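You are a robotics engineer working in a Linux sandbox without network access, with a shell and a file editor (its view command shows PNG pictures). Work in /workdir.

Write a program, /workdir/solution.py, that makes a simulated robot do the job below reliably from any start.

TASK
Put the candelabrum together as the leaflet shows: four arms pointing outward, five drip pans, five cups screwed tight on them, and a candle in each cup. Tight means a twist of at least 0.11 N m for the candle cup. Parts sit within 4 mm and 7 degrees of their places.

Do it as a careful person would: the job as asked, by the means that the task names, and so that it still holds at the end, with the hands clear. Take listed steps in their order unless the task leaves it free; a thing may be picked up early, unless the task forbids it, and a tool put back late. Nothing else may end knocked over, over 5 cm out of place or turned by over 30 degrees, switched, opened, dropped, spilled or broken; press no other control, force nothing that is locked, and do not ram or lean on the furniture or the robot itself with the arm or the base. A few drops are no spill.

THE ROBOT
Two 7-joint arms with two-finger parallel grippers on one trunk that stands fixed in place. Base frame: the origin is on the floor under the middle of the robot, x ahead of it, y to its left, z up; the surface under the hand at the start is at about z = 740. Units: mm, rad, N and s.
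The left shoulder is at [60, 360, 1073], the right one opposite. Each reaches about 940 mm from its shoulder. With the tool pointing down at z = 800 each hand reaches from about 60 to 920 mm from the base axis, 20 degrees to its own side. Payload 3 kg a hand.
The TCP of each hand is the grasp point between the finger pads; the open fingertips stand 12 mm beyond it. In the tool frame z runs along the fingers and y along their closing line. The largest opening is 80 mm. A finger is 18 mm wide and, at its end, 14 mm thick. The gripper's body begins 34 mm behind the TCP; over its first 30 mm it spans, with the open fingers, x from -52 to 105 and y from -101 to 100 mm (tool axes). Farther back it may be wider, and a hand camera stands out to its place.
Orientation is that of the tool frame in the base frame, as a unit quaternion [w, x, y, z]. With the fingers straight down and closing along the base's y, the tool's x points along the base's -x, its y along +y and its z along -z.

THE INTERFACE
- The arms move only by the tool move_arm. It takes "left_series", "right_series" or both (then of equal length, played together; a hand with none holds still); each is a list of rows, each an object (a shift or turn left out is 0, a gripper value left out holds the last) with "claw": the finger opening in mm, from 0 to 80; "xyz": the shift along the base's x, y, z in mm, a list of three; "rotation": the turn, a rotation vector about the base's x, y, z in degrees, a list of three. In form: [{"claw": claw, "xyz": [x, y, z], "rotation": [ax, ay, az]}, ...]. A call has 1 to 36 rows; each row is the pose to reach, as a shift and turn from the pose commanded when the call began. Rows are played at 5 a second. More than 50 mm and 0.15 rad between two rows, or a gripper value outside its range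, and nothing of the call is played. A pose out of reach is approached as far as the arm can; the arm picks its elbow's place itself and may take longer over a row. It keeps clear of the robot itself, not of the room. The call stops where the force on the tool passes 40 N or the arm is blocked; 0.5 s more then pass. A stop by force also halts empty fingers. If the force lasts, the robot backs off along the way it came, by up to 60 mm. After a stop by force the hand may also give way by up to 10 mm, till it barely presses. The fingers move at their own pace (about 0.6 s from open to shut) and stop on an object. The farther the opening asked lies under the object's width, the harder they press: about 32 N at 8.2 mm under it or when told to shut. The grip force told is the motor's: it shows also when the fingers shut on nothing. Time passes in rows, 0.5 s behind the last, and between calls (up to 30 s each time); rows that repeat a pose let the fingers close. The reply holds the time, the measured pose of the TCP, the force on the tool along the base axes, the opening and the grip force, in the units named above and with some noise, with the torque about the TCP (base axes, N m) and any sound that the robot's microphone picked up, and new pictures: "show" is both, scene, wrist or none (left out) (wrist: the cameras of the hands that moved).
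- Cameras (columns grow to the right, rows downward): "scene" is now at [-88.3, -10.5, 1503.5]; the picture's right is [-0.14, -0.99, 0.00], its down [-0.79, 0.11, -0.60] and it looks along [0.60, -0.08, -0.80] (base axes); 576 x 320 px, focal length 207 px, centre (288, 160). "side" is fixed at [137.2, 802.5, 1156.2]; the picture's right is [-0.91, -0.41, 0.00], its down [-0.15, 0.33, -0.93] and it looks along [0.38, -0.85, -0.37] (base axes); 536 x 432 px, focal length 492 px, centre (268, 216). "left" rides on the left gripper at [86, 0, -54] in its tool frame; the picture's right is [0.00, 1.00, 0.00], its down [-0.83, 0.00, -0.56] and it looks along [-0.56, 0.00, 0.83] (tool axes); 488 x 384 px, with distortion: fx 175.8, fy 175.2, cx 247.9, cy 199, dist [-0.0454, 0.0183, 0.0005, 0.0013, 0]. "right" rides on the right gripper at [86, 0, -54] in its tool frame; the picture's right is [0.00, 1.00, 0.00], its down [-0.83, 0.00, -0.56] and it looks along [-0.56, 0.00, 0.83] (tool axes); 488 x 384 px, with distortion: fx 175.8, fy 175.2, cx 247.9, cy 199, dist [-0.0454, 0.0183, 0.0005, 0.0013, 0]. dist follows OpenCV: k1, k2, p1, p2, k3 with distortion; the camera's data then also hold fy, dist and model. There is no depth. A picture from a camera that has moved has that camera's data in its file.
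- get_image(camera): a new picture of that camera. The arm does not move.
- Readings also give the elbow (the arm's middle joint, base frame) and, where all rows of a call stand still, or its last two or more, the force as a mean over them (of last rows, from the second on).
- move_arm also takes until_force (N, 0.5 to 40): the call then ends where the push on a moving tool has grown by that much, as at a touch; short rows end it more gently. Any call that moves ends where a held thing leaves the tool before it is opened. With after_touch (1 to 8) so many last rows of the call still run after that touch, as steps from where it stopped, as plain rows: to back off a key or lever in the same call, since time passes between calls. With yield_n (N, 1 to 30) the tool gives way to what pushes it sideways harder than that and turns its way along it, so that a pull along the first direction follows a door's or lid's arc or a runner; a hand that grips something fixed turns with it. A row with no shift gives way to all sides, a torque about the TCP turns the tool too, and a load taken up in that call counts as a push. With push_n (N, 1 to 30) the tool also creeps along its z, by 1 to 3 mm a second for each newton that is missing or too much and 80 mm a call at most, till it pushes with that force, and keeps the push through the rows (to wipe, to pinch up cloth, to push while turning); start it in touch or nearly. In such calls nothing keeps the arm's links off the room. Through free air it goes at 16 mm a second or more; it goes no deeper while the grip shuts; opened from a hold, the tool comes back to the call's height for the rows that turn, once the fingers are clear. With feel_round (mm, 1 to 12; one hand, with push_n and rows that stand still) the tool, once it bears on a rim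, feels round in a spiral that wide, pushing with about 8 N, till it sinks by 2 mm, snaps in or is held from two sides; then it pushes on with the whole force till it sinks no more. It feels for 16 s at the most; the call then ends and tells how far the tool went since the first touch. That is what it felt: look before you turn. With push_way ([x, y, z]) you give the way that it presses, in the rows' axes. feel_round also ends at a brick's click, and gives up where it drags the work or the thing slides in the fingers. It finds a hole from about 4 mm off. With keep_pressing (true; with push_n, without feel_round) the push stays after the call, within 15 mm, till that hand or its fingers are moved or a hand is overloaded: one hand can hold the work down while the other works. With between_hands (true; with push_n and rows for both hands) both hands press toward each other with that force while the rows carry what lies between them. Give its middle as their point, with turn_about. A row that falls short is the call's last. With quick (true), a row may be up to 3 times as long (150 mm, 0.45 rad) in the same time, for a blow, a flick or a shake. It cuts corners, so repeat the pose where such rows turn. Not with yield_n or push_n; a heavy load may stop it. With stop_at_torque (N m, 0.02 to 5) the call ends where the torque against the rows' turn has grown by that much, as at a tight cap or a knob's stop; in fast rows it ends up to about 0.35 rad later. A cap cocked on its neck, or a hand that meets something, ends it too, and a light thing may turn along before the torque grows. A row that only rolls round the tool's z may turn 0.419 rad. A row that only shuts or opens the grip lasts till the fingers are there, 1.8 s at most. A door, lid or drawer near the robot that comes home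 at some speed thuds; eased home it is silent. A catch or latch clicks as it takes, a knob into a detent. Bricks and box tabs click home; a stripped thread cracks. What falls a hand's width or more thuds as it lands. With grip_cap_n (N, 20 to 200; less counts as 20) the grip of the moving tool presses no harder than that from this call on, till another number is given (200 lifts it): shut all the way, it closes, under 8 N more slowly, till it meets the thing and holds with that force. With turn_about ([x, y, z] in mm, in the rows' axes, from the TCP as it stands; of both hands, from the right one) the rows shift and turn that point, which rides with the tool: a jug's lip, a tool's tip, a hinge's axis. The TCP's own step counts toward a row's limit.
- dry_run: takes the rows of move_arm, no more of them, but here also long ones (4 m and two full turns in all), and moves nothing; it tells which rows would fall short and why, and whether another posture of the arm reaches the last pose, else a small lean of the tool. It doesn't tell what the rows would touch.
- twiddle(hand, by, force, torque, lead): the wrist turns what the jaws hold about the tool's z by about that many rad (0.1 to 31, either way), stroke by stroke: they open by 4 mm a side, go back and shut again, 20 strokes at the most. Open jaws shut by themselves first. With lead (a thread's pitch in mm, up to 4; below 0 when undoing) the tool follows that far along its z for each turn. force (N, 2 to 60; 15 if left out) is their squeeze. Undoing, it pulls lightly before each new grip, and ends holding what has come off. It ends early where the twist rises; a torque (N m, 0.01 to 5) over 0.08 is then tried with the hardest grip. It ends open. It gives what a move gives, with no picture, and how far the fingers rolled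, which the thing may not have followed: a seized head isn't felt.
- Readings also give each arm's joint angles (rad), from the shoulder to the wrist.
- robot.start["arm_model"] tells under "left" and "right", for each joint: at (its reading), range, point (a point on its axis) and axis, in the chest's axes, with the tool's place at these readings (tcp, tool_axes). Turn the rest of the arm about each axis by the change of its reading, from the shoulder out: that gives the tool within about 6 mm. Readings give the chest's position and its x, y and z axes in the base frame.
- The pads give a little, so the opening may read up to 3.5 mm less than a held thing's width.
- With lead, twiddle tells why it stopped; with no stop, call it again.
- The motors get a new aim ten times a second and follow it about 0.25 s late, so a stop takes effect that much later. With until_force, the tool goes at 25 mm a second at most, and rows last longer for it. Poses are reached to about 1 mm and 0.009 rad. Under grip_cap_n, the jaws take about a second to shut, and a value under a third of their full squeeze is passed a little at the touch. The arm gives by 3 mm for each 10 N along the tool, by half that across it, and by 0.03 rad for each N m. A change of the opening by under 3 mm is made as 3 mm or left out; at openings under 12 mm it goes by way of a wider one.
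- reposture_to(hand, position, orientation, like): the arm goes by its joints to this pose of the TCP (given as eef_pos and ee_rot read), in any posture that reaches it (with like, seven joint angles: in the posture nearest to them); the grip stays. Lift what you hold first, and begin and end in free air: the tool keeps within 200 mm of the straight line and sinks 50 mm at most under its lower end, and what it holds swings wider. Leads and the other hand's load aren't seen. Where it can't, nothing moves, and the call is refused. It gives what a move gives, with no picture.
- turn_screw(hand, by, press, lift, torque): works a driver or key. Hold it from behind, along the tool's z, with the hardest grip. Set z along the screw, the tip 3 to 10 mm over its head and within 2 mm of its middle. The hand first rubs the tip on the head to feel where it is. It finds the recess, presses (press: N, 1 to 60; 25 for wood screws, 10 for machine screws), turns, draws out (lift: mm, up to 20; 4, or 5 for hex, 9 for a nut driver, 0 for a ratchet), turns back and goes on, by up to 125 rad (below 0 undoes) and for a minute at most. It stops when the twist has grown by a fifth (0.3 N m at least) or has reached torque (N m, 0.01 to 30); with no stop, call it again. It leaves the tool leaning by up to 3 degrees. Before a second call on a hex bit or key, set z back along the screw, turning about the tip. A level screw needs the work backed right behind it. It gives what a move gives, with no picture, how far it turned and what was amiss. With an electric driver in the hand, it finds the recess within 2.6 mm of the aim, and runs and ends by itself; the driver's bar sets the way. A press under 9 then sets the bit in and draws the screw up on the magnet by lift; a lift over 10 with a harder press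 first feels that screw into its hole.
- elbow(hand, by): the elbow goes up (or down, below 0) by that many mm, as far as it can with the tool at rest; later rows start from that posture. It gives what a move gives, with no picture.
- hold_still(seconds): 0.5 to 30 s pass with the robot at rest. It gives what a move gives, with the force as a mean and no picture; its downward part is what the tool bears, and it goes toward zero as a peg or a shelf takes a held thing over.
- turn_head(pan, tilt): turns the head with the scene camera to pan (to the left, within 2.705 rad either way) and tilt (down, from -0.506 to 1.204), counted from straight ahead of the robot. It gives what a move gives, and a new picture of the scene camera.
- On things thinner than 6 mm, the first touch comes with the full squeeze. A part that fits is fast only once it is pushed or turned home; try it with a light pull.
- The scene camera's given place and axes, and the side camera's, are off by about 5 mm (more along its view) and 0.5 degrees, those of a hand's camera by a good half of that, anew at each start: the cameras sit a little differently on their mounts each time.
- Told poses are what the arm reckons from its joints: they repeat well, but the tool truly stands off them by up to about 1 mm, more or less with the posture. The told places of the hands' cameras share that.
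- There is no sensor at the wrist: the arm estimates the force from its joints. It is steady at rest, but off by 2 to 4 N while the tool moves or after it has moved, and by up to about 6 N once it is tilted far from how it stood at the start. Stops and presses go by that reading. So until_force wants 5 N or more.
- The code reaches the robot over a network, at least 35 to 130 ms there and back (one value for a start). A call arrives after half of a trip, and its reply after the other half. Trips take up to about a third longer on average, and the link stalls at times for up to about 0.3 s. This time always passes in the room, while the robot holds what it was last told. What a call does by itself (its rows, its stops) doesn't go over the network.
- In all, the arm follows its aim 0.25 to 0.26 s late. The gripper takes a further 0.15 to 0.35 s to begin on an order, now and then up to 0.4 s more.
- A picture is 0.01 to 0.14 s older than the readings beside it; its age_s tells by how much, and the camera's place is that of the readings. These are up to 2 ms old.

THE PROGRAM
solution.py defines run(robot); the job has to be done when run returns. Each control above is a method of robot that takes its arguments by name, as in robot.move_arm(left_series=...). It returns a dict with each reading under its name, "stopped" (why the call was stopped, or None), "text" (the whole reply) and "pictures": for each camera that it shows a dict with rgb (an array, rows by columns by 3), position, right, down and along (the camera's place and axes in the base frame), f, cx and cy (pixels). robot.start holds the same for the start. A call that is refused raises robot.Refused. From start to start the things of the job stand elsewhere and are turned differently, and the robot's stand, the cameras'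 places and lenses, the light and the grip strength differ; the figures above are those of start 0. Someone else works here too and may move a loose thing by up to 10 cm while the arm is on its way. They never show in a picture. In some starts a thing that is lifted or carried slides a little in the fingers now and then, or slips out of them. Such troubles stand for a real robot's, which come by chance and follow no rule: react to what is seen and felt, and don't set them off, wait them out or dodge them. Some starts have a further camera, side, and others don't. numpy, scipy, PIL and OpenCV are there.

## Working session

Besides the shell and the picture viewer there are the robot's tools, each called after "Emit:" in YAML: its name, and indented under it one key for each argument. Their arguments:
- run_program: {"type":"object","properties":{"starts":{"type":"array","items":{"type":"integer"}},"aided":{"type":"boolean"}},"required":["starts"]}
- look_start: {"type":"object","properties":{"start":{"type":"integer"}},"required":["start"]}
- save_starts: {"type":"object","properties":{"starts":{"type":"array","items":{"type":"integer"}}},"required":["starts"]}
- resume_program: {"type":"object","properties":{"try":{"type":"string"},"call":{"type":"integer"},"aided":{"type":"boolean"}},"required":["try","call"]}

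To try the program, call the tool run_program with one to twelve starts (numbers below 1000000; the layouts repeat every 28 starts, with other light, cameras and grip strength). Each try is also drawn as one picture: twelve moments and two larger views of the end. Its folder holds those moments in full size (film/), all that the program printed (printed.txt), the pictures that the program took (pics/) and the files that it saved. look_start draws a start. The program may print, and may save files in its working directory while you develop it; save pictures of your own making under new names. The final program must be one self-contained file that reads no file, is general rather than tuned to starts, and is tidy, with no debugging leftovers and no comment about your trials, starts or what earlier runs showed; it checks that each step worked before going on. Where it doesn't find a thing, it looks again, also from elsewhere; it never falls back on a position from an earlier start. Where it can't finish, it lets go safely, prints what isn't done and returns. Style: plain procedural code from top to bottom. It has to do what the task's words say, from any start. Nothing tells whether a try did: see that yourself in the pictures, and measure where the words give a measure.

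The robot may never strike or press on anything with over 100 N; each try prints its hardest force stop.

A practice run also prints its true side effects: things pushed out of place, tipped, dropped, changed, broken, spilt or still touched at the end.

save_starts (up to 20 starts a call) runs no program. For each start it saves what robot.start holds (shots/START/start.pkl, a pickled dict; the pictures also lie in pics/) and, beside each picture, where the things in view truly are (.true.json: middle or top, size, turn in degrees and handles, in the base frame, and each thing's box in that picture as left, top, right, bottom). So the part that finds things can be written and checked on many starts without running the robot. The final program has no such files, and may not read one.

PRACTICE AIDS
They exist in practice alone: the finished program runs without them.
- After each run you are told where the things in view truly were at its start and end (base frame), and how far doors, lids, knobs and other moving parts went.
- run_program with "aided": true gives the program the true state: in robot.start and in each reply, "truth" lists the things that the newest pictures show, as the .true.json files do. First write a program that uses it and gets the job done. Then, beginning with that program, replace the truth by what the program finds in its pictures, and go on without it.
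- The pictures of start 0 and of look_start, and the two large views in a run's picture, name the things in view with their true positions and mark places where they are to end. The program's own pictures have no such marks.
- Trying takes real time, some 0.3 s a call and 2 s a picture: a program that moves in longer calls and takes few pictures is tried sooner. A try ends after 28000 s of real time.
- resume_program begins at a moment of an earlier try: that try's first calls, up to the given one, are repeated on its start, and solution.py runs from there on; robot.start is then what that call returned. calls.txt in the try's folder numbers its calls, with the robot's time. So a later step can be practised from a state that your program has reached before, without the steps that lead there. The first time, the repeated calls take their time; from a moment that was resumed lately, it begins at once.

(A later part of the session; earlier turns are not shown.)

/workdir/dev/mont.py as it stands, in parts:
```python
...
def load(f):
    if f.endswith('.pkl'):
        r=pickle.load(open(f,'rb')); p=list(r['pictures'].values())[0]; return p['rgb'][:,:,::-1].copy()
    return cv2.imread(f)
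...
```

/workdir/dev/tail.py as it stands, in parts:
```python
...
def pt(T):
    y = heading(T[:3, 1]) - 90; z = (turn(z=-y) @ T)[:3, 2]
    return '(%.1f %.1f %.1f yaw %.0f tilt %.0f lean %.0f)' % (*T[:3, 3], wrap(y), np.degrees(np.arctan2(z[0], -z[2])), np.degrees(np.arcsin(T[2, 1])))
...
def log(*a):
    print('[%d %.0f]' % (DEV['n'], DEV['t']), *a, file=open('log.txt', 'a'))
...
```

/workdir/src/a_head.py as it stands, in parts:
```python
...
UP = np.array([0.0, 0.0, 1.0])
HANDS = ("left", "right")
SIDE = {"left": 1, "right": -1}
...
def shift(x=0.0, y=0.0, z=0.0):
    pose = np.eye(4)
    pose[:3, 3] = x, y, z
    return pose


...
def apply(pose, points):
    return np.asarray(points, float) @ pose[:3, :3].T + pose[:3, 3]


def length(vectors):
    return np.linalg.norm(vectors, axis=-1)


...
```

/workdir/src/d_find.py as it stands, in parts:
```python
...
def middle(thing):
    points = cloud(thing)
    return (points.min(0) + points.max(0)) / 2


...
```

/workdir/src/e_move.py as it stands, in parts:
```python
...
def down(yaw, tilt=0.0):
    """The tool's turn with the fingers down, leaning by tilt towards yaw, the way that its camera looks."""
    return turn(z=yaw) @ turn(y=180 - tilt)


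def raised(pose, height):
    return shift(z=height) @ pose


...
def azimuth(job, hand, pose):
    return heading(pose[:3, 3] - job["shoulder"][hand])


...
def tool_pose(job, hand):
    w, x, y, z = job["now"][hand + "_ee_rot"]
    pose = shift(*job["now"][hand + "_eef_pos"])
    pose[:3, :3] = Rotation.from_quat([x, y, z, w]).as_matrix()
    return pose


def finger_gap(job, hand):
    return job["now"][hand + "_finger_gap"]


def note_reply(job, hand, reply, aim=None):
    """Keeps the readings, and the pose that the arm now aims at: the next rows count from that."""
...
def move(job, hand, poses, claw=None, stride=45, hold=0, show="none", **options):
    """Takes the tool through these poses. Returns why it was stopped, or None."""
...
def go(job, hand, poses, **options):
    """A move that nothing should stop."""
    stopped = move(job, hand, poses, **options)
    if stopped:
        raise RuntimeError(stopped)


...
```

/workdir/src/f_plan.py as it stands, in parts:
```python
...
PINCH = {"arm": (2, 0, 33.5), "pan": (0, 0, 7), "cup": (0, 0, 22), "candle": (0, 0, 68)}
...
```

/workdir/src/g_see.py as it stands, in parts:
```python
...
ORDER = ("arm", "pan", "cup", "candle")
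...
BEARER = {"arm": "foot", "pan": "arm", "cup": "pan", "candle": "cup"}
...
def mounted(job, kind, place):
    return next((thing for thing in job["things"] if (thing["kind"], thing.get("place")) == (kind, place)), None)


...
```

```bash
cd /workdir && cat dev/build.py dev/tail.py dev/ed.py dev/core.py dev/x_thread.py
```

```text
import glob,sys,re
src=''.join(open(f).read() for f in sorted(glob.glob('/workdir/src/*.py')))
if sys.argv[1:]==['final']:
    src=''.join(l for l in src.splitlines(True) if not l.rstrip().endswith('#D')).rstrip()+'\n'
else:
    for f in sys.argv[1:]:
        if f.endswith('.py'): src+='\n'+open(f).read()
    src+=open('/workdir/dev/tail.py').read()
    for f in sys.argv[1:]:
        if f.endswith('.pkl'): src+="DEV['resume']=pickle.load(open('/workdir/%s','rb')); DEV['n']=%d\n"%(f,int(re.findall(r'job(\d+)',f)[0]))
open('/workdir/solution.py','w').write(src); compile(src,'s','exec'); print(len(src.splitlines()),'lines')

import pickle, time
np.set_printoptions(precision=2, suppress=True, linewidth=200)
DEV = {'n': 0, 't': 0.0, 'job': None, 'truth': []}
def ps(T):
    return '(%.1f %.1f %.1f yaw %.1f sl %.1f)' % (*T[:3, 3], heading(T[:, 0]), slant(T))
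def pt(T):
    y = heading(T[:3, 1]) - 90; z = (turn(z=-y) @ T)[:3, 2]
    return '(%.1f %.1f %.1f yaw %.0f tilt %.0f lean %.0f)' % (*T[:3, 3], wrap(y), np.degrees(np.arctan2(z[0], -z[2])), np.degrees(np.arcsin(T[2, 1])))
def th(t):
    return '%s%s m%.2f c%.2f' % (t['kind'], ps(t['pose']), t.get('met', -1), t.get('match', -1))
def log(*a):
    print('[%d %.0f]' % (DEV['n'], DEV['t']), *a, file=open('log.txt', 'a'))
def checkpoint(job):
    pickle.dump({k: v for k, v in job.items() if k not in ('robot', 'now', 'views')}, open('job%03d.pkl' % DEV['n'], 'wb'))
class Proxy:
    def __init__(s, robot): s.r = robot; s.start = robot.start; s.Refused = robot.Refused
    def __getattr__(s, name):
        def call(**kw):
            DEV['n'] += 1
            r = getattr(s.r, name)(**kw)
            DEV['t'] = r.get('time_s', DEV['t'])
            if r.get('stopped') and 'as much as was asked' not in r['stopped']: log('   STOP', name, r['stopped'])
            snd = [l for l in r['text'].split('\n') if any(w in l for w in ('sound', 'heard', 'thud', 'click', 'crack'))]
            if snd: log('   SOUND', snd)
            if r.get('pictures'):
                pickle.dump(r, open('v%03d.pkl' % DEV['n'], 'wb')); DEV['truth'] = r.get('truth', [])
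            return r
        return call
CEN = {'arm': (46, 0, 23), 'pan': (0, 0, 6), 'cup': (0, 0, 16), 'candle': (0, 0, 45)}
def te(kind, T):
    L = [t for t in DEV['truth'] if t['name'].endswith(kind)]
    if not L: return ''
    c = apply(T, CEN[kind]); e = c - min(L, key=lambda t: length(c - t['centre']))['centre']
    return 'ERR %s' % e.round(1) if length(e) < 25 else ''
_fit = fit
def fit(views, kind, pose, spread, others=(), frame=None, mount=(0, 0)):
    r = _fit(views, kind, pose, spread, others, frame, mount)
    if len(views) == 1:
        import sys
        pickle.dump((DEV['n'], sys._getframe(1).f_code.co_name, kind, pose, spread, [(next(k for k in SHAPES if SHAPES[k] is s), T) for s, T in others], frame, r), open('fits.pkl', 'ab'))
    return r
_run = run
def run(robot):
    t = time.process_time()
    try: _run(Proxy(robot))
    finally: log('END cpu %.0f' % (time.process_time() - t))
import glob
def sub(a,b):
    fs=[f for f in glob.glob('/workdir/src/*.py') if a in open(f).read()]
    assert len(fs)==1 and open(fs[0]).read().count(a)==1,(fs,a)
    s=open(fs[0]).read(); open(fs[0],'w').write(s.replace(a,b))
def fn(text):
    import re
    name=re.match(r'\s*def (\w+)',text).group(1)
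    for f in glob.glob('/workdir/src/*.py'):
        s=open(f).read(); m=re.search(r'^def %s\(.*?(?=\n\n\n|\Z)'%name,s,re.S|re.M)
        if m: open(f,'w').write(s[:m.start()]+text.strip('\n')+s[m.end():]); return
    assert 0,name
import glob,pickle,os,sys,time,json
for _f in sorted(glob.glob('/workdir/src/*.py')): exec(compile(open(_f).read(),_f,'exec'))
np.set_printoptions(precision=2,suppress=True,linewidth=170)
def tool_from_cam(p):
    told=np.eye(4); told[:3]=np.column_stack([p[n] for n in ('right','down','along','position')])
    M=np.eye(4); M[:3]=np.column_stack([[0,1,0],[-0.8268,0,-0.5625],[-0.5625,0,0.8268],[86,0,-54]])
    return told@inverse(M)
def pk(f,gap,cam):
    r=pickle.load(open(f,'rb')); p=list(r['pictures'].values())[0]
    return make_view(p,tool_from_cam(p),gap,cam)
def ps(T):
    return '(%.2f %.2f %.2f yaw %.1f slant %.1f)'%(*T[:3,3],heading(T[:,0]),slant(T))
def draw(view,items,size=440,half=None,others=(),fingers=False,label=''):
    shp=lambda k:SHAPES[k] if isinstance(k,str) else k
    px=project(view,apply(items[0][1],shp(items[0][0])['cloud']))[0]
    px=np.clip(px,0,view['size'])
    c=(px.min(0)+px.max(0))/2; half=half or max((px.max(0)-px.min(0)).max()/2*1.15,15)
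    s=size/(2*half); A=np.array([[s,0,size/2-s*c[0]],[0,s,size/2-s*c[1]]])
    im=np.clip(cv2.warpAffine(view['rgb'],A,(size,size),flags=cv2.INTER_CUBIC)*1.25,0,255).astype(np.uint8)[...,::-1].copy()
    for (k,T),col in zip(items,[(0,0,255),(255,0,0),(0,255,0),(255,0,255)]*9):
        P,_,w=visible_edges(view,shp(k),T,others)
        for u in project(view,P)[0]*s+A[:,2]: cv2.circle(im,tuple(int(round(x*4)) for x in u),3,col,-1,cv2.LINE_AA,2)
    if fingers:
        m=cv2.warpAffine(silhouette(view,[view['fingers']]),A,(size,size),flags=cv2.INTER_NEAREST)
        cv2.drawContours(im,cv2.findContours(m,cv2.RETR_LIST,cv2.CHAIN_APPROX_NONE)[0],-1,(0,255,0),1)
    cv2.putText(im,label,(3,14),0,0.45,(255,255,255),1,cv2.LINE_AA)
    return im
def sheet(ims,cols,f='/workdir/view/a.png'):
    ims=list(ims)
    while len(ims)%cols: ims.append(ims[0]*0)
    cv2.imwrite(f,np.vstack([np.hstack(ims[i:i+cols]) for i in range(0,len(ims),cols)]))
def truth0(s):
    T={}
    for f in glob.glob(f'/workdir/shots/{s%28}/pics/*.true.json'):
        for t in json.load(open(f))['things']: T[(t['name'],tuple(t['centre']))]=t
    return list(T.values())
CEN={'arm':(46,0,23),'pan':(0,0,6),'cup':(0,0,16),'candle':(0,0,45)}
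def terr(th,truth):
    c=apply(th['pose'],CEN[th['kind']]); L=[t for t in truth if t['name'].endswith(th['kind'])]
    t=min(L,key=lambda t:length(c-t['centre'])); e=c-t['centre']
    if length(e)>25: return None
    return np.r_[e,wrap(heading(th['pose'][:,0])-t['yaw']) if th['kind']=='arm' else 0]
_t=open('/workdir/dev/tail.py').read()
exec(_t[:_t.index('def log')])
QUIET=False
def log(*a):
    if not QUIET: print(*a)
def checkpoint(job): pass
def lv(d,n,job):
    r=pickle.load(open(f'{d}/v{n:03d}.pkl','rb')); h=list(r['pictures'])[0]; j={'now':r}
    v=make_view(r['pictures'][h],tool_pose(j,h),finger_gap(j,h),job['cameras'][h]); v['truth']=r.get('truth'); v['hand']=h
    return v
def lj(d,n=9999):
    f=max((f for f in glob.glob(d+'/job*.pkl') if int(f.split('job')[-1][:-4])<=n),key=lambda f:int(f.split('job')[-1][:-4]))
    return pickle.load(open(f,'rb'))
te=lambda *a:''
def tighten(job, cup):
    robot=job['robot']; hand=min(HANDS,key=lambda h:job['aim'][h][2,3])
    def st(tag):
        r=job['now']; DEV['truth']=robot.get_image(camera='side')['truth']
        t=min((t for t in DEV['truth'] if t['name'].endswith('cup')),key=lambda t:length(t['centre']-cup['pose'][:3,3]))
        log(tag,pt(tool_pose(job,hand)),'F',r[hand+'_wrist_force'],'T',r[hand+'_wrist_torque'],'gap',finger_gap(job,hand),r.get('fingers rolled'),t['centre'],t['yaw'],t['tilt'],t['foot_top_z'])
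    st('released')
    over = shift(*apply(cup["pose"], PINCH["cup"]) + 4 * UP)
    grip = over @ down(azimuth(job, hand, over) - 45 * SIDE[hand])
    go(job,hand,[raised(grip,50),raised(grip,20)]); go(job,hand,[grip],stride=5); st('down')
    for i in range(6):
        note_reply(job, hand, robot.twiddle(hand=hand, by=5, force=20, torque=0.2, lead=1.0)); st('tw')
        if job['now']['stopped']: break
    go(job,hand,[job['aim'][hand]],claw=0,hold=3); st('grip')
    move(job,hand,[raised(job['aim'][hand],6)],stride=2,until_force=8); st('pull')
    raise SystemExit
```

```bash
cd /workdir && ls runs/010_start0 | head -30; ls runs/005_start0; cat runs/005_start0/printed.txt | cut -c1-400 | tail -40; cat start0/pics/000_scene.json | head -c 600
```

```text
calls.txt
film
film.png
job000.pkl
job024.pkl
job041.pkl
job057.pkl
job071.pkl
job088.pkl
job109.pkl
job141.pkl
job169.pkl
job201.pkl
job233.pkl
job254.pkl
job303.pkl
job317.pkl
job331.pkl
job345.pkl
job362.pkl
job378.pkl
job393.pkl
job404.pkl
job415.pkl
log.txt
pics
printed.txt
solution.py
v002.pkl
v003.pkl
arm_grip.pkl
arm_in.pkl
arm_over.pkl
calls.txt
candle_grip.pkl
candle_in.pkl
candle_on.pkl
candle_over.pkl
cup_grip.pkl
cup_in.pkl
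cup_on.pkl
cup_over.pkl
film
film.png
pan_grip.pkl
pan_in.pkl
pan_on.pkl
pan_over.pkl
pics
printed.txt
solution.py
   | right joints allow a turn about the tool's z of: [0.698, -5.585] | stopped in row 11 (right hand): the force on the tool changed by as much as was asked; the commanded pose now lies on the row's line, as far along as the tool got
   TRUTH candle cup [419.0, -20.0, 856.0] 87.0 1 [839.0, 872.0]
{'push_n': 8, 'feel_round': 4, 'push_way': [0, 0, -1]} t=116.3 r [416.9 -18.6 863.6] yaw -32.5 F [2.1, -6.8, 6.1] T [0.24, -0.07, -0.23] gap 28.4 gf 31.7 stop None
   | right joints allow a turn about the tool's z of: [0.698, -5.76] | the right tool went since the first touch: [-1.4, 1.4, -2.1]
   TRUTH candle cup [418.0, -19.0, 854.0] 83.0 3 [836.0, 871.0]
twiddle t=180.0 r [417.2 -19.7 864.8] yaw -52.6 F [-0.5, -2.3, -0.2] T [0.43, 0.02, -0.11] gap 44.6 gf 0.1 stop None
   | fingers rolled: 16.057 | strokes: 6
   TRUTH candle cup [418.0, -20.0, 853.0] -122.0 1 [836.0, 870.0]
[0.606, 0.206, 0.148, 2.426, -0.091, 0.51, 1.749]
twiddle t=205.4 r [417.5 -19.3 864.7] yaw 36.0 F [0.5, -1.9, -0.7] T [0.28, -0.03, -0.09] gap 42.6 gf 0.0 stop the twist at the wrist rose to the torque asked for
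   | fingers rolled: 2.356 | strokes: 3 | stopped: the twist at the wrist rose to the torque asked for
   TRUTH candle cup [418.0, -20.0, 853.0] 87.0 1 [836.0, 869.0]
[0.403, 0.218, 0.342, 2.426, -0.168, 0.508, 0.257]
twiddle t=219.1 r [418.4 -19.6 866.6] yaw 9.5 F [-0.5, -2.0, -1.5] T [0.39, 0.07, -0.18] gap 44.9 gf 0.1 stop the twist at the wrist rose to the torque asked for
   | fingers rolled: 0.384 | strokes: 2 | stopped: the twist at the wrist rose to the torque asked for
   TRUTH candle cup [418.0, -20.0, 853.0] 87.0 1 [836.0, 869.0]
[0.469, 0.208, 0.279, 2.424, -0.141, 0.511, 0.7]
   TRUTH candelabrum arm [447.0, -52.0, 824.0] 133.0 1 [800.0, 848.0]
   TRUTH drip pan [418.0, -20.0, 840.0] 47.0 1 [834.0, 847.0]
   TRUTH candle cup [418.0, -20.0, 853.0] 87.0 1 [836.0, 869.0]
      err [-0.2  0.2 -0.6] [-0.16 -0.16  0.16]
gripped candle t=231.8 r [ 541.7 -465.8  814.4] yaw 90.2 F [-0.4, -2.3, 0.0] T [0.3, 0.0, -0.11] gap 20.1 gf 32.2 stop None
 t=233.4 r [ 542.2 -465.7  854.9] yaw 89.8 F [-0.6, -1.4, -1.7] T [0.28, -0.04, -0.21] gap 20.1 gf 32.2 stop None
      err [ 0.2  0.6 -0.3] [-0.12 -0.44  0.09]
      err [ 0.2 -0.8 -0.2] [-0.08  0.14  0.09]
      err [ 0.3  0.2 -0.3] [-0.08  0.14  0.09]
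   TRUTH short candle [419.0, -19.0, 926.0] 151.0 0 [881.0, 971.0]
   TRUTH candle cup [418.0, -20.0, 853.0] 87.0 1 [836.0, 869.0]
{'until_force': 7} t=247.3 r [418.  -19.  921.2] yaw -29.9 F [1.5, -2.2, -0.1] T [0.36, 0.27, 0.12] gap 20.1 gf 32.2 stop None
   | right joints allow a turn about the tool's z of: [0.698, -5.585]
   TRUTH short candle [418.0, -19.0, 897.0] 151.0 0 [852.0, 942.0]
   TRUTH candle cup [418.0, -20.0, 853.0] 87.0 1 [836.0, 869.0]
{'push_n': 12, 'feel_round': 4, 'push_way': [0, 0, -1]} t=264.5 r [415.1 -20.1 918.7] yaw -31.0 F [-0.2, -2.4, 7.8] T [0.35, -0.15, -0.06] gap 19.8 gf 32.1 stop None
   | right joints allow a turn about the tool's z of: [0.698, -5.061] | the right tool went since the first touch: [-3.1, -1.8, -1.4]
   TRUTH short candle [416.0, -20.0, 895.0] 155.0 1 [850.0, 940.0]
   TRUTH candle cup [417.0, -20.0, 851.0] 87.0 2 [834.0, 868.0]
   TRUTH candelabrum arm [447.0, -51.0, 824.0] 132.0 1 [800.0, 848.0]
   TRUTH drip pan [418.0, -20.0, 840.0] 47.0 1 [834.0, 847.0]
   TRUTH short candle [417.0, -19.0, 896.0] 155.0 1 [851.0, 942.0]
   TRUTH candle cup [418.0, -20.0, 853.0] 87.0 1 [836.0, 869.0]
{"position": [-88.3, -10.5, 1503.5], "right": [-0.1379, -0.9905, 0.0], "down": [-0.7895, 0.1099, -0.6038], "along": [0.598, -0.0832, -0.7972], "f": 206.8, "cx": 288.0, "cy": 160.0, "age_s": 0.014}
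```

View /workdir/start0/pics/000_side.png

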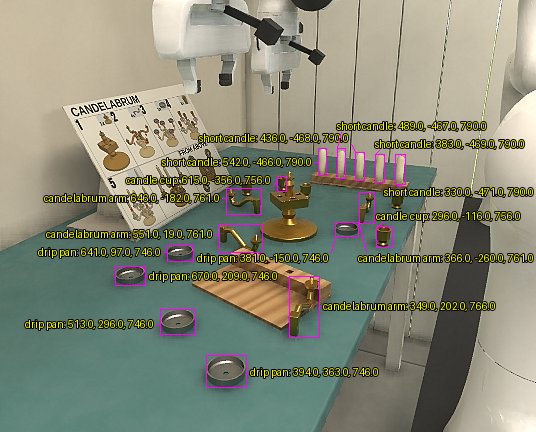

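```bash
cd /workdir && ls view runs/003_start0 runs/003_start0/pics runs/004_start0 | head -100
```

```text
runs/003_start0:
base0.pkl
base1.pkl
base10.pkl
base11.pkl
base2.pkl
base3.pkl
base4.pkl
base5.pkl
base6.pkl
base7.pkl
base8.pkl
base9.pkl
calls.txt
film
film.png
leaf.pkl
pics
printed.txt
solution.py

runs/003_start0/pics:
000_left.json
000_left.png
000_right.json
000_right.png
000_scene.json
000_scene.png
000_side.json
000_side.png
003_right.json
003_right.png
007_right.json
007_right.png
009_right.json
009_right.png
011_right.json
011_right.png
014_right.json
014_right.png
016_right.json
016_right.png
019_right.json
019_right.png
021_right.json
021_right.png
023_right.json
023_right.png
028_right.json
028_right.png
031_right.json
031_right.png
033_right.json
033_right.png
038_right.json
038_right.png

runs/004_start0:
arm0.pkl
arm1.pkl
arm2.pkl
arm_above.pkl
arm_at.pkl
arm_hand.pkl
arm_u0.pkl
arm_u1.pkl
base0.pkl
base1.pkl
base2.pkl
base_above.pkl
base_at.pkl
base_hand.pkl
base_u0.pkl
calls.txt
cup0.pkl
cup1.pkl
cup_above.pkl
cup_at.pkl
cup_hand.pkl
cup_u0.pkl
cup_u1.pkl
film
film.png
pan0.pkl
pan1.pkl
pan_above.pkl
pan_at.pkl
pan_hand.pkl
pan_u0.pkl
pan_u1.pkl
pics
printed.txt
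solution.py

view:
a.png
a1.0.png
a2.2.png
b.png
m_scene0.png
```

```bash
cd /workdir && python3 -c "
import pickle,cv2,numpy as np
r=pickle.load(open('runs/003_start0/leaf.pkl','rb'))
p=list(r['pictures'].values())[0]
im=cv2.resize(p['rgb'][...,::-1],None,fx=3,fy=3,interpolation=cv2.INTER_CUBIC)
cv2.imwrite('view/a.png',im)
"
```

```text
(no output)
```

View /workdir/view/a.png

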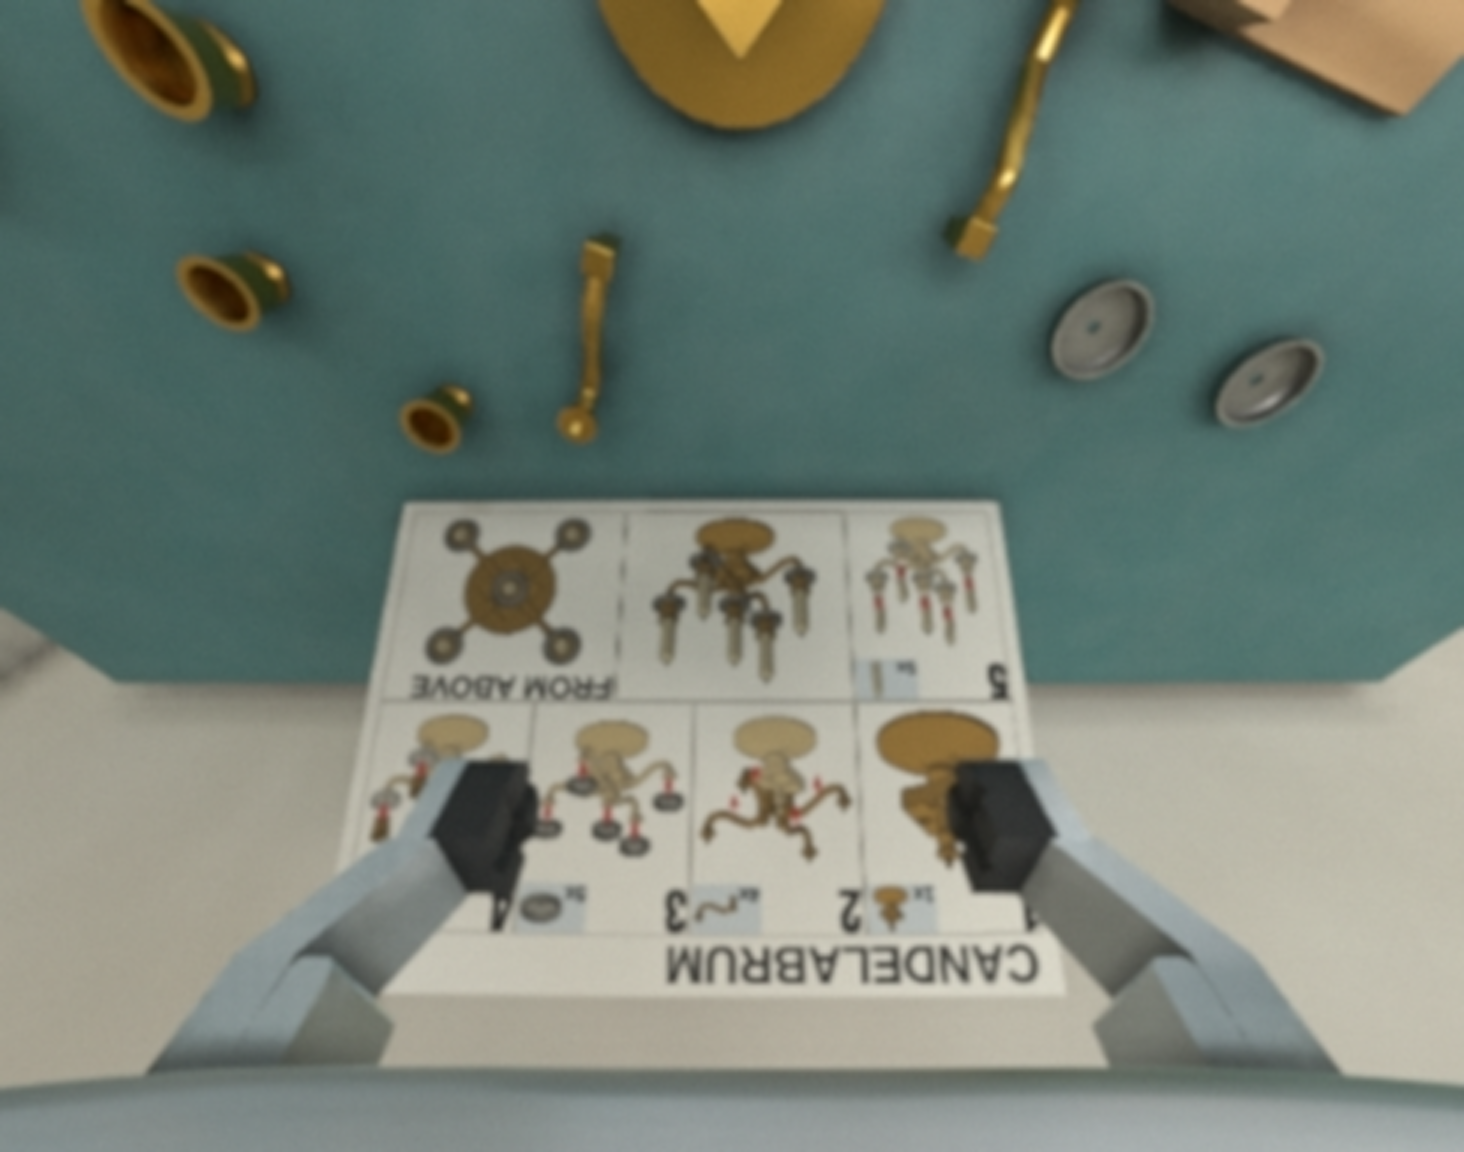

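```bash
cd /workdir && sed -n '/^\[362/,$p' runs/010_start0/log.txt | cut -c1-260 | head -60; grep -n "" runs/010_start0/calls.txt | sed -n 372,392p | cut -c1-200
```

```text
[362 601]    mounted pan (415.7 -179.7 832.8 yaw -15.0 sl 1.6) met 0.50 match 0.89 by [-1.09 -0.46 -1.74]
[363 601]    dry 4 (675.2 4.2 755.1 yaw 150 tilt 0 lean 0) right hand would fall short: row 4 (row 4: the arm would meet the other arm; short by 44.0 mm and 0.0 rad; no clear posture reaches the last pose from here; it does with the tool turned by [0.454, -0.2
[364 601]    dry 4 (676.0 3.7 755.6 yaw -30 tilt -12 lean 0) right hand would fall short: row 4 (row 4: the arm would meet the other arm; short by 40.0 mm and 0.0 rad; no clear posture reaches the last pose from here; it does with the tool turned by [0.244, 0.
[366 601] PLAN pan(675.2 4.2 744.1 yaw 30.0 sl 0.2) m0.58 c0.78 left (675.2 4.2 755.1 yaw -135 tilt 0 lean 0) -> 3 (571.5 -177.7 846.0 yaw -90 tilt 0 lean -0) cost 4.4
[367 605]    refresh pan(677.9 0.3 743.1 yaw 30.0 sl 0.2) m0.55 c0.87 by [ 2.75 -3.9  -0.97] 
[372 612]    held pan gap 49.2 met 0.42 by [-1.74 -0.1   2.13] [-0.17  1.39 -0.3 ]
[373 615]    held pan gap 48.8 met 0.41 by [-0.05 -0.08 -0.38] [ 0.45 -0.28 -0.07]
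[373 615]    mounted arm (509.0 -115.6 803.1 yaw -45.0 sl 0.8) met 0.60 match 0.90 by [ 0.3  -0.2   1.08]
[373 615]    goal (571.6 -175.5 848.6 yaw -90 tilt 1 lean 0) target (571.6 -178.1 835.9 yaw -45.0 sl 0.0)
[375 619]    lowered [ 0.58 -0.9  -0.31] [0.2, -0.6, 5.4] True
[378 622]    mounted pan (572.3 -177.7 836.1 yaw 75.3 sl 0.9) met 0.58 match 0.86 by [0.1  1.24 0.49]
[380 622] PLAN cup(297.5 -112.9 743.4 yaw 0.0 sl 0.0) m0.58 c0.90 left (297.5 -112.9 769.4 yaw -165 tilt 0 lean 0) -> 0 (572.7 -23.7 865.5 yaw -120 tilt 0 lean -0) cost 3.2
[381 628]    refresh cup(301.7 -115.1 749.6 yaw 0.0 sl 0.0) m0.43 c0.88 by [ 4.14 -2.2   6.15] 
[386 635]    held cup gap 28.4 met 0.53 by [-2.07 -0.13  4.78] [-0.49 -1.58 -0.13]
[387 638]    held cup gap 28.4 met 0.58 by [ 0.79 -1.03 -0.7 ] [0.72 0.38 0.27]
[387 638]    mounted pan (573.1 -24.5 836.3 yaw -35.2 sl 3.3) met 0.49 match 0.84 by [ 0.41 -0.74 -0.2 ]
[387 638]    goal (573.5 -24.2 871.8 yaw -120 tilt -1 lean 0) target (573.1 -24.4 839.3 yaw -35.2 sl 0.0)
[389 641]    lowered [ 0.63 -0.6   8.96] [-0.9, -1.2, 2.8] True
[390 649]    STOP move_arm stopped in row 3 (left hand): it sank and bears again, or is held from two sides; the commanded pose is now the measured one
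[390 649]    FELT [ 0.33  3.2  -0.34] [0.1, -0.8, 3.4]
[393 653]    mounted cup (574.1 -20.6 844.5 yaw 44.6 sl 4.6) met 0.52 match 0.00 by [0.89 0.91 2.52]
[393 653] TIGHTEN 0
[394 655]    mounted cup (571.9 -20.3 844.2 yaw 44.6 sl 5.1) met 0.51 match 0.88 by [-2.22  0.34 -0.29]
[397 722]    twiddle left 18.85 7 [-0.73 -3.78  2.87] 44.2
[398 784]    twiddle left 15.533 6 [-1.53 -3.28  4.07] 42.2
[399 847]    twiddle left 15.708 6 [-1.53 -3.68  5.07] 42.2
[400 910]    twiddle left 15.708 6 [-1.23 -4.08  5.87] 42.2
[403 917]    mounted cup (571.1 -20.4 844.4 yaw 44.6 sl 5.7) met 0.51 match 0.87 by [-0.73 -0.09  0.15]
[403 917] TROUBLE the cup didn't get tight
[404 918] TIGHTEN 0
[405 920]    mounted cup (571.7 -20.0 844.1 yaw 44.7 sl 5.3) met 0.49 match 0.87 by [ 0.51  0.38 -0.25]
[408 989]    twiddle left 18.85 7 [-1.14 -5.02  3.17] 43.2
[409 1050]    twiddle left 15.533 6 [-0.84 -4.62  3.67] 42.2
[410 1113]    twiddle left 15.708 6 [-0.54 -4.92  6.07] 42.2
[411 1176]    twiddle left 15.708 6 [-0.54 -5.02  5.57] 42.2
[414 1183]    mounted cup (571.1 -19.7 844.3 yaw 44.7 sl 5.4) met 0.49 match 0.89 by [-0.52  0.26  0.13]
[414 1183] TROUBLE the cup didn't get tight
[415 1185] TIGHTEN 0
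[416 1186]    mounted cup (571.3 -19.6 844.3 yaw 44.7 sl 5.3) met 0.50 match 0.88 by [0.13 0.13 0.06]
[419 1254]    twiddle left 18.85 7 [ 0.08 -4.41  3.68] 43.2
[420 1317]    twiddle left 15.533 6 [-0.02 -5.01  4.88] 42.2
[421 1379]    twiddle left 15.708 6 [-0.22 -4.61  5.48] 42.2
[422 1441]    twiddle left 15.708 6 [-0.42 -4.21  6.98] 42.2
[425 1448]    mounted cup (571.0 -20.5 843.9 yaw 44.7 sl 5.6) met 0.50 match 0.87 by [-0.3  -0.9  -0.42]
[425 1448] TROUBLE the cup didn't get tight
[425 1448] END cpu 48
372:372 612.1 s move_arm
373:373 614.6 s move_arm
374:374 615.9 s move_arm
375:375 618.6 s move_arm
376:376 620.1 s move_arm
377:377 621.3 s move_arm
378:378 622.2 s move_arm
379:379 624.4 s dry_run
380:380 624.5 s dry_run
381:381 628.3 s move_arm
382:382 629.2 s move_arm
383:383 631.1 s move_arm
384:384 632.7 s move_arm
385:385 634.0 s move_arm
386:386 635.2 s move_arm
387:387 638.1 s move_arm
388:388 639.3 s move_arm
389:389 640.7 s move_arm
390:390 649.1 s move_arm
391:391 650.7 s move_arm
392:392 651.8 s move_arm
```

```bash
cd /workdir && cat > dev/x_thread.py <<'EOF'
_open_places = open_places
def open_places(job, kind):
    P = _open_places(job, kind)
    if kind == 'arm': return P if len(P) == 4 else []
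    P = [p for p in range(5) if not mounted(job, kind, p)]
    return [p for p in P if mounted(job, BEARER[kind], p) or (kind == 'pan' and p == 4)]
_loose = loose
def loose(job, kinds=ORDER):
    L = _loose(job, kinds)
    if list(kinds) == ['cup']:
        T = [t['centre'] for t in job['robot'].start['truth'] if t['name'].endswith('cup')]
        return [t for t in L if any(length(middle(t) - c) < 15 for c in T)] or L
    return L
def st(job, hand, cup, tag):
    r = job['now']; tr = job['robot'].get_image(camera=hand)['truth']
    t = min((t for t in tr if t['name'].endswith('cup')), key=lambda t: length(t['centre'] - cup['pose'][:3, 3]), default=None)
    log(tag, pt(tool_pose(job, hand)), 'F', r[hand + '_wrist_force'], 'T', r[hand + '_wrist_torque'], 'gap', finger_gap(job, hand), 'gf', r[hand + '_grasp_force'], r.get('fingers rolled'), r.get('strokes'), *((t['centre'], t['yaw'], t['tilt'], t['foot_top_z']) if t else ()))
_let_go = let_go
def let_go(job):
    load, hand = job["load"], job["load"]["hand"]
    if load['thing']['kind'] == 'cup' and load['place'] is not None:
        job['variant'] = (job.get('variant', int(job['robot'].start['left_eef_pos'][0])) + 1) % 2
        log('VARIANT', job['variant'])
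        cup = {'pose': tool_pose(job, hand) @ load['held']}
        st(job, hand, cup, 'touch')
        if job['variant'] == 1:
            for i in range(2):
                note_reply(job, hand, job['robot'].twiddle(hand=hand, by=3, force=20, torque=0.2, lead=1.0)); st(job, hand, cup, 'tw0')
    return _let_go(job)
def tighten(job, cup):
    robot=job['robot']; hand=min(HANDS,key=lambda h:job['aim'][h][2,3])
    s = lambda tag: st(job, hand, cup, tag)
    s('released')
    over = shift(*apply(cup["pose"], PINCH["cup"]) + 4 * UP)
    grip = over @ down(azimuth(job, hand, over) - 45 * SIDE[hand])
    go(job,hand,[raised(grip,50),raised(grip,20)]); go(job,hand,[grip],stride=5); s('down')
    for i in range(6):
        note_reply(job, hand, robot.twiddle(hand=hand, by=5, force=20, torque=0.2, lead=1.0)); s('tw')
        if job['now']['stopped']: break
    log(job['now']['text'])
    go(job,hand,[job['aim'][hand]],claw=0,hold=3); s('grip')
    a = job['aim'][hand]
    move(job,hand,[raised(job['aim'][hand],2)],stride=2,until_force=8); s('pull')
    move(job,hand,[a],stride=2,until_force=8); s('back')
    for tq in (0.3, 0.45, 0.6, 1.0):
        note_reply(job, hand, robot.twiddle(hand=hand, by=2, force=20, torque=tq, lead=1.0)); s('tw %.2f' % tq)
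    go(job,hand,[raised(job['aim'][hand],50)],stride=10)
    cup['tight'] = True
EOF
python3 dev/build.py dev/x_thread.py
```

```text
1314 lines
```

Emit:
run_program:
  starts: [0,2,3]
  aided: true

```text
start 0: the program ran to its end; ended at 761 s after 253 calls; force stops 0; side effects: candle cup is still touched; picture: runs/013_start0/film.png
truly, at the start (base frame, mm): candelabrum arm middle [551.0, 19.0, 761.0], turned 164.0 degrees; candelabrum arm middle [646.0, -182.0, 761.0], turned -19.0 degrees; candelabrum arm middle [349.0, 202.0, 766.0], turned -86.0 degrees; candelabrum arm middle [366.0, -260.0, 761.0], turned -87.0 degrees; drip pan middle [670.0, 209.0, 746.0], turned 144.0 degrees; short candle middle [330.0, -471.0, 790.0], turned -89.0 degrees; drip pan middle [394.0, 363.0, 746.0], turned -18.0 degrees; short candle middle [383.0, -469.0, 790.0], turned -89.0 degrees; drip pan middle [381.0, -150.0, 746.0], turned 98.0 degrees; short candle middle [436.0, -468.0, 790.0], turned -89.0 degrees; drip pan middle [513.0, 296.0, 746.0], turned 72.0 degrees; short candle middle [489.0, -467.0, 790.0], turned -89.0 degrees; drip pan middle [641.0, 97.0, 746.0], turned 6.0 degrees; short candle middle [542.0, -466.0, 790.0], turned -89.0 degrees; candle cup middle [296.0, -116.0, 756.0], turned -146.0 degrees; candle cup middle [615.0, -356.0, 756.0], turned 118.0 degrees
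truly, at the end (base frame, mm): candelabrum arm middle [551.0, 19.0, 761.0], turned 164.0 degrees; candelabrum arm middle [646.0, -182.0, 761.0], turned -19.0 degrees; candelabrum arm middle [445.0, -154.0, 824.0], turned -126.0 degrees; candelabrum arm middle [366.0, -260.0, 761.0], turned -87.0 degrees; drip pan middle [670.0, 209.0, 746.0], turned 144.0 degrees; short candle middle [330.0, -471.0, 790.0], turned -89.0 degrees; drip pan middle [419.0, -190.0, 843.0], turned 158.0 degrees; short candle middle [383.0, -469.0, 790.0], turned -89.0 degrees; drip pan middle [485.0, -99.0, 868.0], turned 92.0 degrees; short candle middle [436.0, -468.0, 790.0], turned -89.0 degrees; drip pan middle [513.0, 296.0, 746.0], turned 72.0 degrees; short candle middle [489.0, -467.0, 790.0], turned -89.0 degrees; drip pan middle [641.0, 97.0, 746.0], turned 6.0 degrees; short candle middle [542.0, -466.0, 790.0], turned -89.0 degrees; candle cup middle [484.0, -99.0, 880.0], turned 168.0 degrees; candle cup middle [409.0, -206.0, 853.0], turned 175.0 degrees
{'arm': 0, 'pan': 0, 'cup': 1, 'candle': 1} 7

start 2: the program ran to its end; ended at 812 s after 239 calls; force stops 0; side effects: none; picture: runs/013_start2/film.png
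truly, at the start (base frame, mm): candelabrum arm middle [540.0, -110.0, 761.0], turned -96.0 degrees; candelabrum arm middle [580.0, 154.0, 769.0], turned 68.0 degrees; candelabrum arm middle [516.0, 194.0, 766.0], turned -80.0 degrees; candelabrum arm middle [791.0, 219.0, 761.0], turned 12.0 degrees; drip pan middle [445.0, 214.0, 746.0], turned -3.0 degrees; short candle middle [561.0, -497.0, 790.0], turned -84.0 degrees; drip pan middle [534.0, 354.0, 746.0], turned -79.0 degrees; short candle middle [613.0, -492.0, 790.0], turned -84.0 degrees; drip pan middle [868.0, 299.0, 746.0], turned 137.0 degrees; short candle middle [666.0, -487.0, 790.0], turned -84.0 degrees; drip pan middle [779.0, 96.0, 746.0], turned 21.0 degrees; short candle middle [719.0, -482.0, 790.0], turned -84.0 degrees; drip pan middle [473.0, -20.0, 746.0], turned -140.0 degrees; short candle middle [772.0, -477.0, 790.0], turned -84.0 degrees; candle cup middle [570.0, -247.0, 756.0], turned -20.0 degrees; candle cup middle [660.0, -280.0, 756.0], turned 31.0 degrees
truly, at the end (base frame, mm): candelabrum arm middle [540.0, -110.0, 761.0], turned -96.0 degrees; candelabrum arm middle [580.0, 154.0, 769.0], turned 68.0 degrees; candelabrum arm middle [516.0, 194.0, 766.0], turned -80.0 degrees; candelabrum arm middle [598.0, -53.0, 824.0], turned 135.0 degrees; drip pan middle [445.0, 214.0, 746.0], turned -3.0 degrees; short candle middle [561.0, -497.0, 790.0], turned -84.0 degrees; drip pan middle [567.0, -23.0, 840.0], turned -102.0 degrees; short candle middle [613.0, -492.0, 790.0], turned -84.0 degrees; drip pan middle [644.0, -100.0, 868.0], turned 176.0 degrees; short candle middle [666.0, -487.0, 790.0], turned -84.0 degrees; drip pan middle [779.0, 96.0, 746.0], turned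 21.0 degrees; short candle middle [645.0, -101.0, 924.0], turned -40.0 degrees; drip pan middle [473.0, -20.0, 746.0], turned -140.0 degrees; short candle middle [567.0, -22.0, 896.0], turned -34.0 degrees; candle cup middle [543.0, -263.0, 754.0], turned -56.0 degrees; candle cup middle [645.0, -100.0, 880.0], turned -21.0 degrees
{'arm': 0, 'pan': 0, 'cup': 0, 'candle': 0} 4

start 3: the program ran to its end; ended at 780 s after 209 calls; force stops 0; side effects: none; picture: runs/013_start3/film.png
truly, at the start (base frame, mm): candelabrum arm middle [544.0, 322.0, 761.0], turned 139.0 degrees; candelabrum arm middle [430.0, -283.0, 761.0], turned -122.0 degrees; candelabrum arm middle [464.0, 262.0, 761.0], turned 90.0 degrees; candelabrum arm middle [355.0, -88.0, 761.0], turned 106.0 degrees; drip pan middle [608.0, 228.0, 746.0], turned -17.0 degrees; short candle middle [343.0, -475.0, 790.0], turned -86.0 degrees; drip pan middle [595.0, 89.0, 746.0], turned 9.0 degrees; short candle middle [396.0, -471.0, 790.0], turned -86.0 degrees; drip pan middle [445.0, 9.0, 746.0], turned 154.0 degrees; short candle middle [449.0, -468.0, 790.0], turned -86.0 degrees; drip pan middle [635.0, 18.0, 746.0], turned -87.0 degrees; short candle middle [502.0, -464.0, 790.0], turned -86.0 degrees; drip pan middle [619.0, -209.0, 746.0], turned 8.0 degrees; short candle middle [555.0, -461.0, 790.0], turned -86.0 degrees; candle cup middle [579.0, -281.0, 756.0], turned 117.0 degrees; candle cup middle [664.0, -273.0, 756.0], turned -171.0 degrees
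truly, at the end (base frame, mm): candelabrum arm middle [447.0, -53.0, 824.0], turned 135.0 degrees; candelabrum arm middle [430.0, -283.0, 761.0], turned -122.0 degrees; candelabrum arm middle [464.0, 262.0, 761.0], turned 90.0 degrees; candelabrum arm middle [355.0, -88.0, 761.0], turned 106.0 degrees; drip pan middle [418.0, -22.0, 840.0], turned -128.0 degrees; short candle middle [343.0, -475.0, 790.0], turned -86.0 degrees; drip pan middle [595.0, 89.0, 746.0], turned 9.0 degrees; short candle middle [396.0, -472.0, 790.0], turned -86.0 degrees; drip pan middle [345.0, -255.0, 746.0], turned 65.0 degrees; short candle middle [449.0, -468.0, 790.0], turned -86.0 degrees; drip pan middle [635.0, 18.0, 746.0], turned -87.0 degrees; short candle middle [495.0, -100.0, 924.0], turned -45.0 degrees; drip pan middle [495.0, -100.0, 868.0], turned 57.0 degrees; short candle middle [417.0, -22.0, 896.0], turned -31.0 degrees; candle cup middle [417.0, -23.0, 852.0], turned 137.0 degrees; candle cup middle [495.0, -100.0, 880.0], turned -121.0 degrees
{'arm': 0, 'pan': 0, 'cup': 0, 'candle': 0} 0
```

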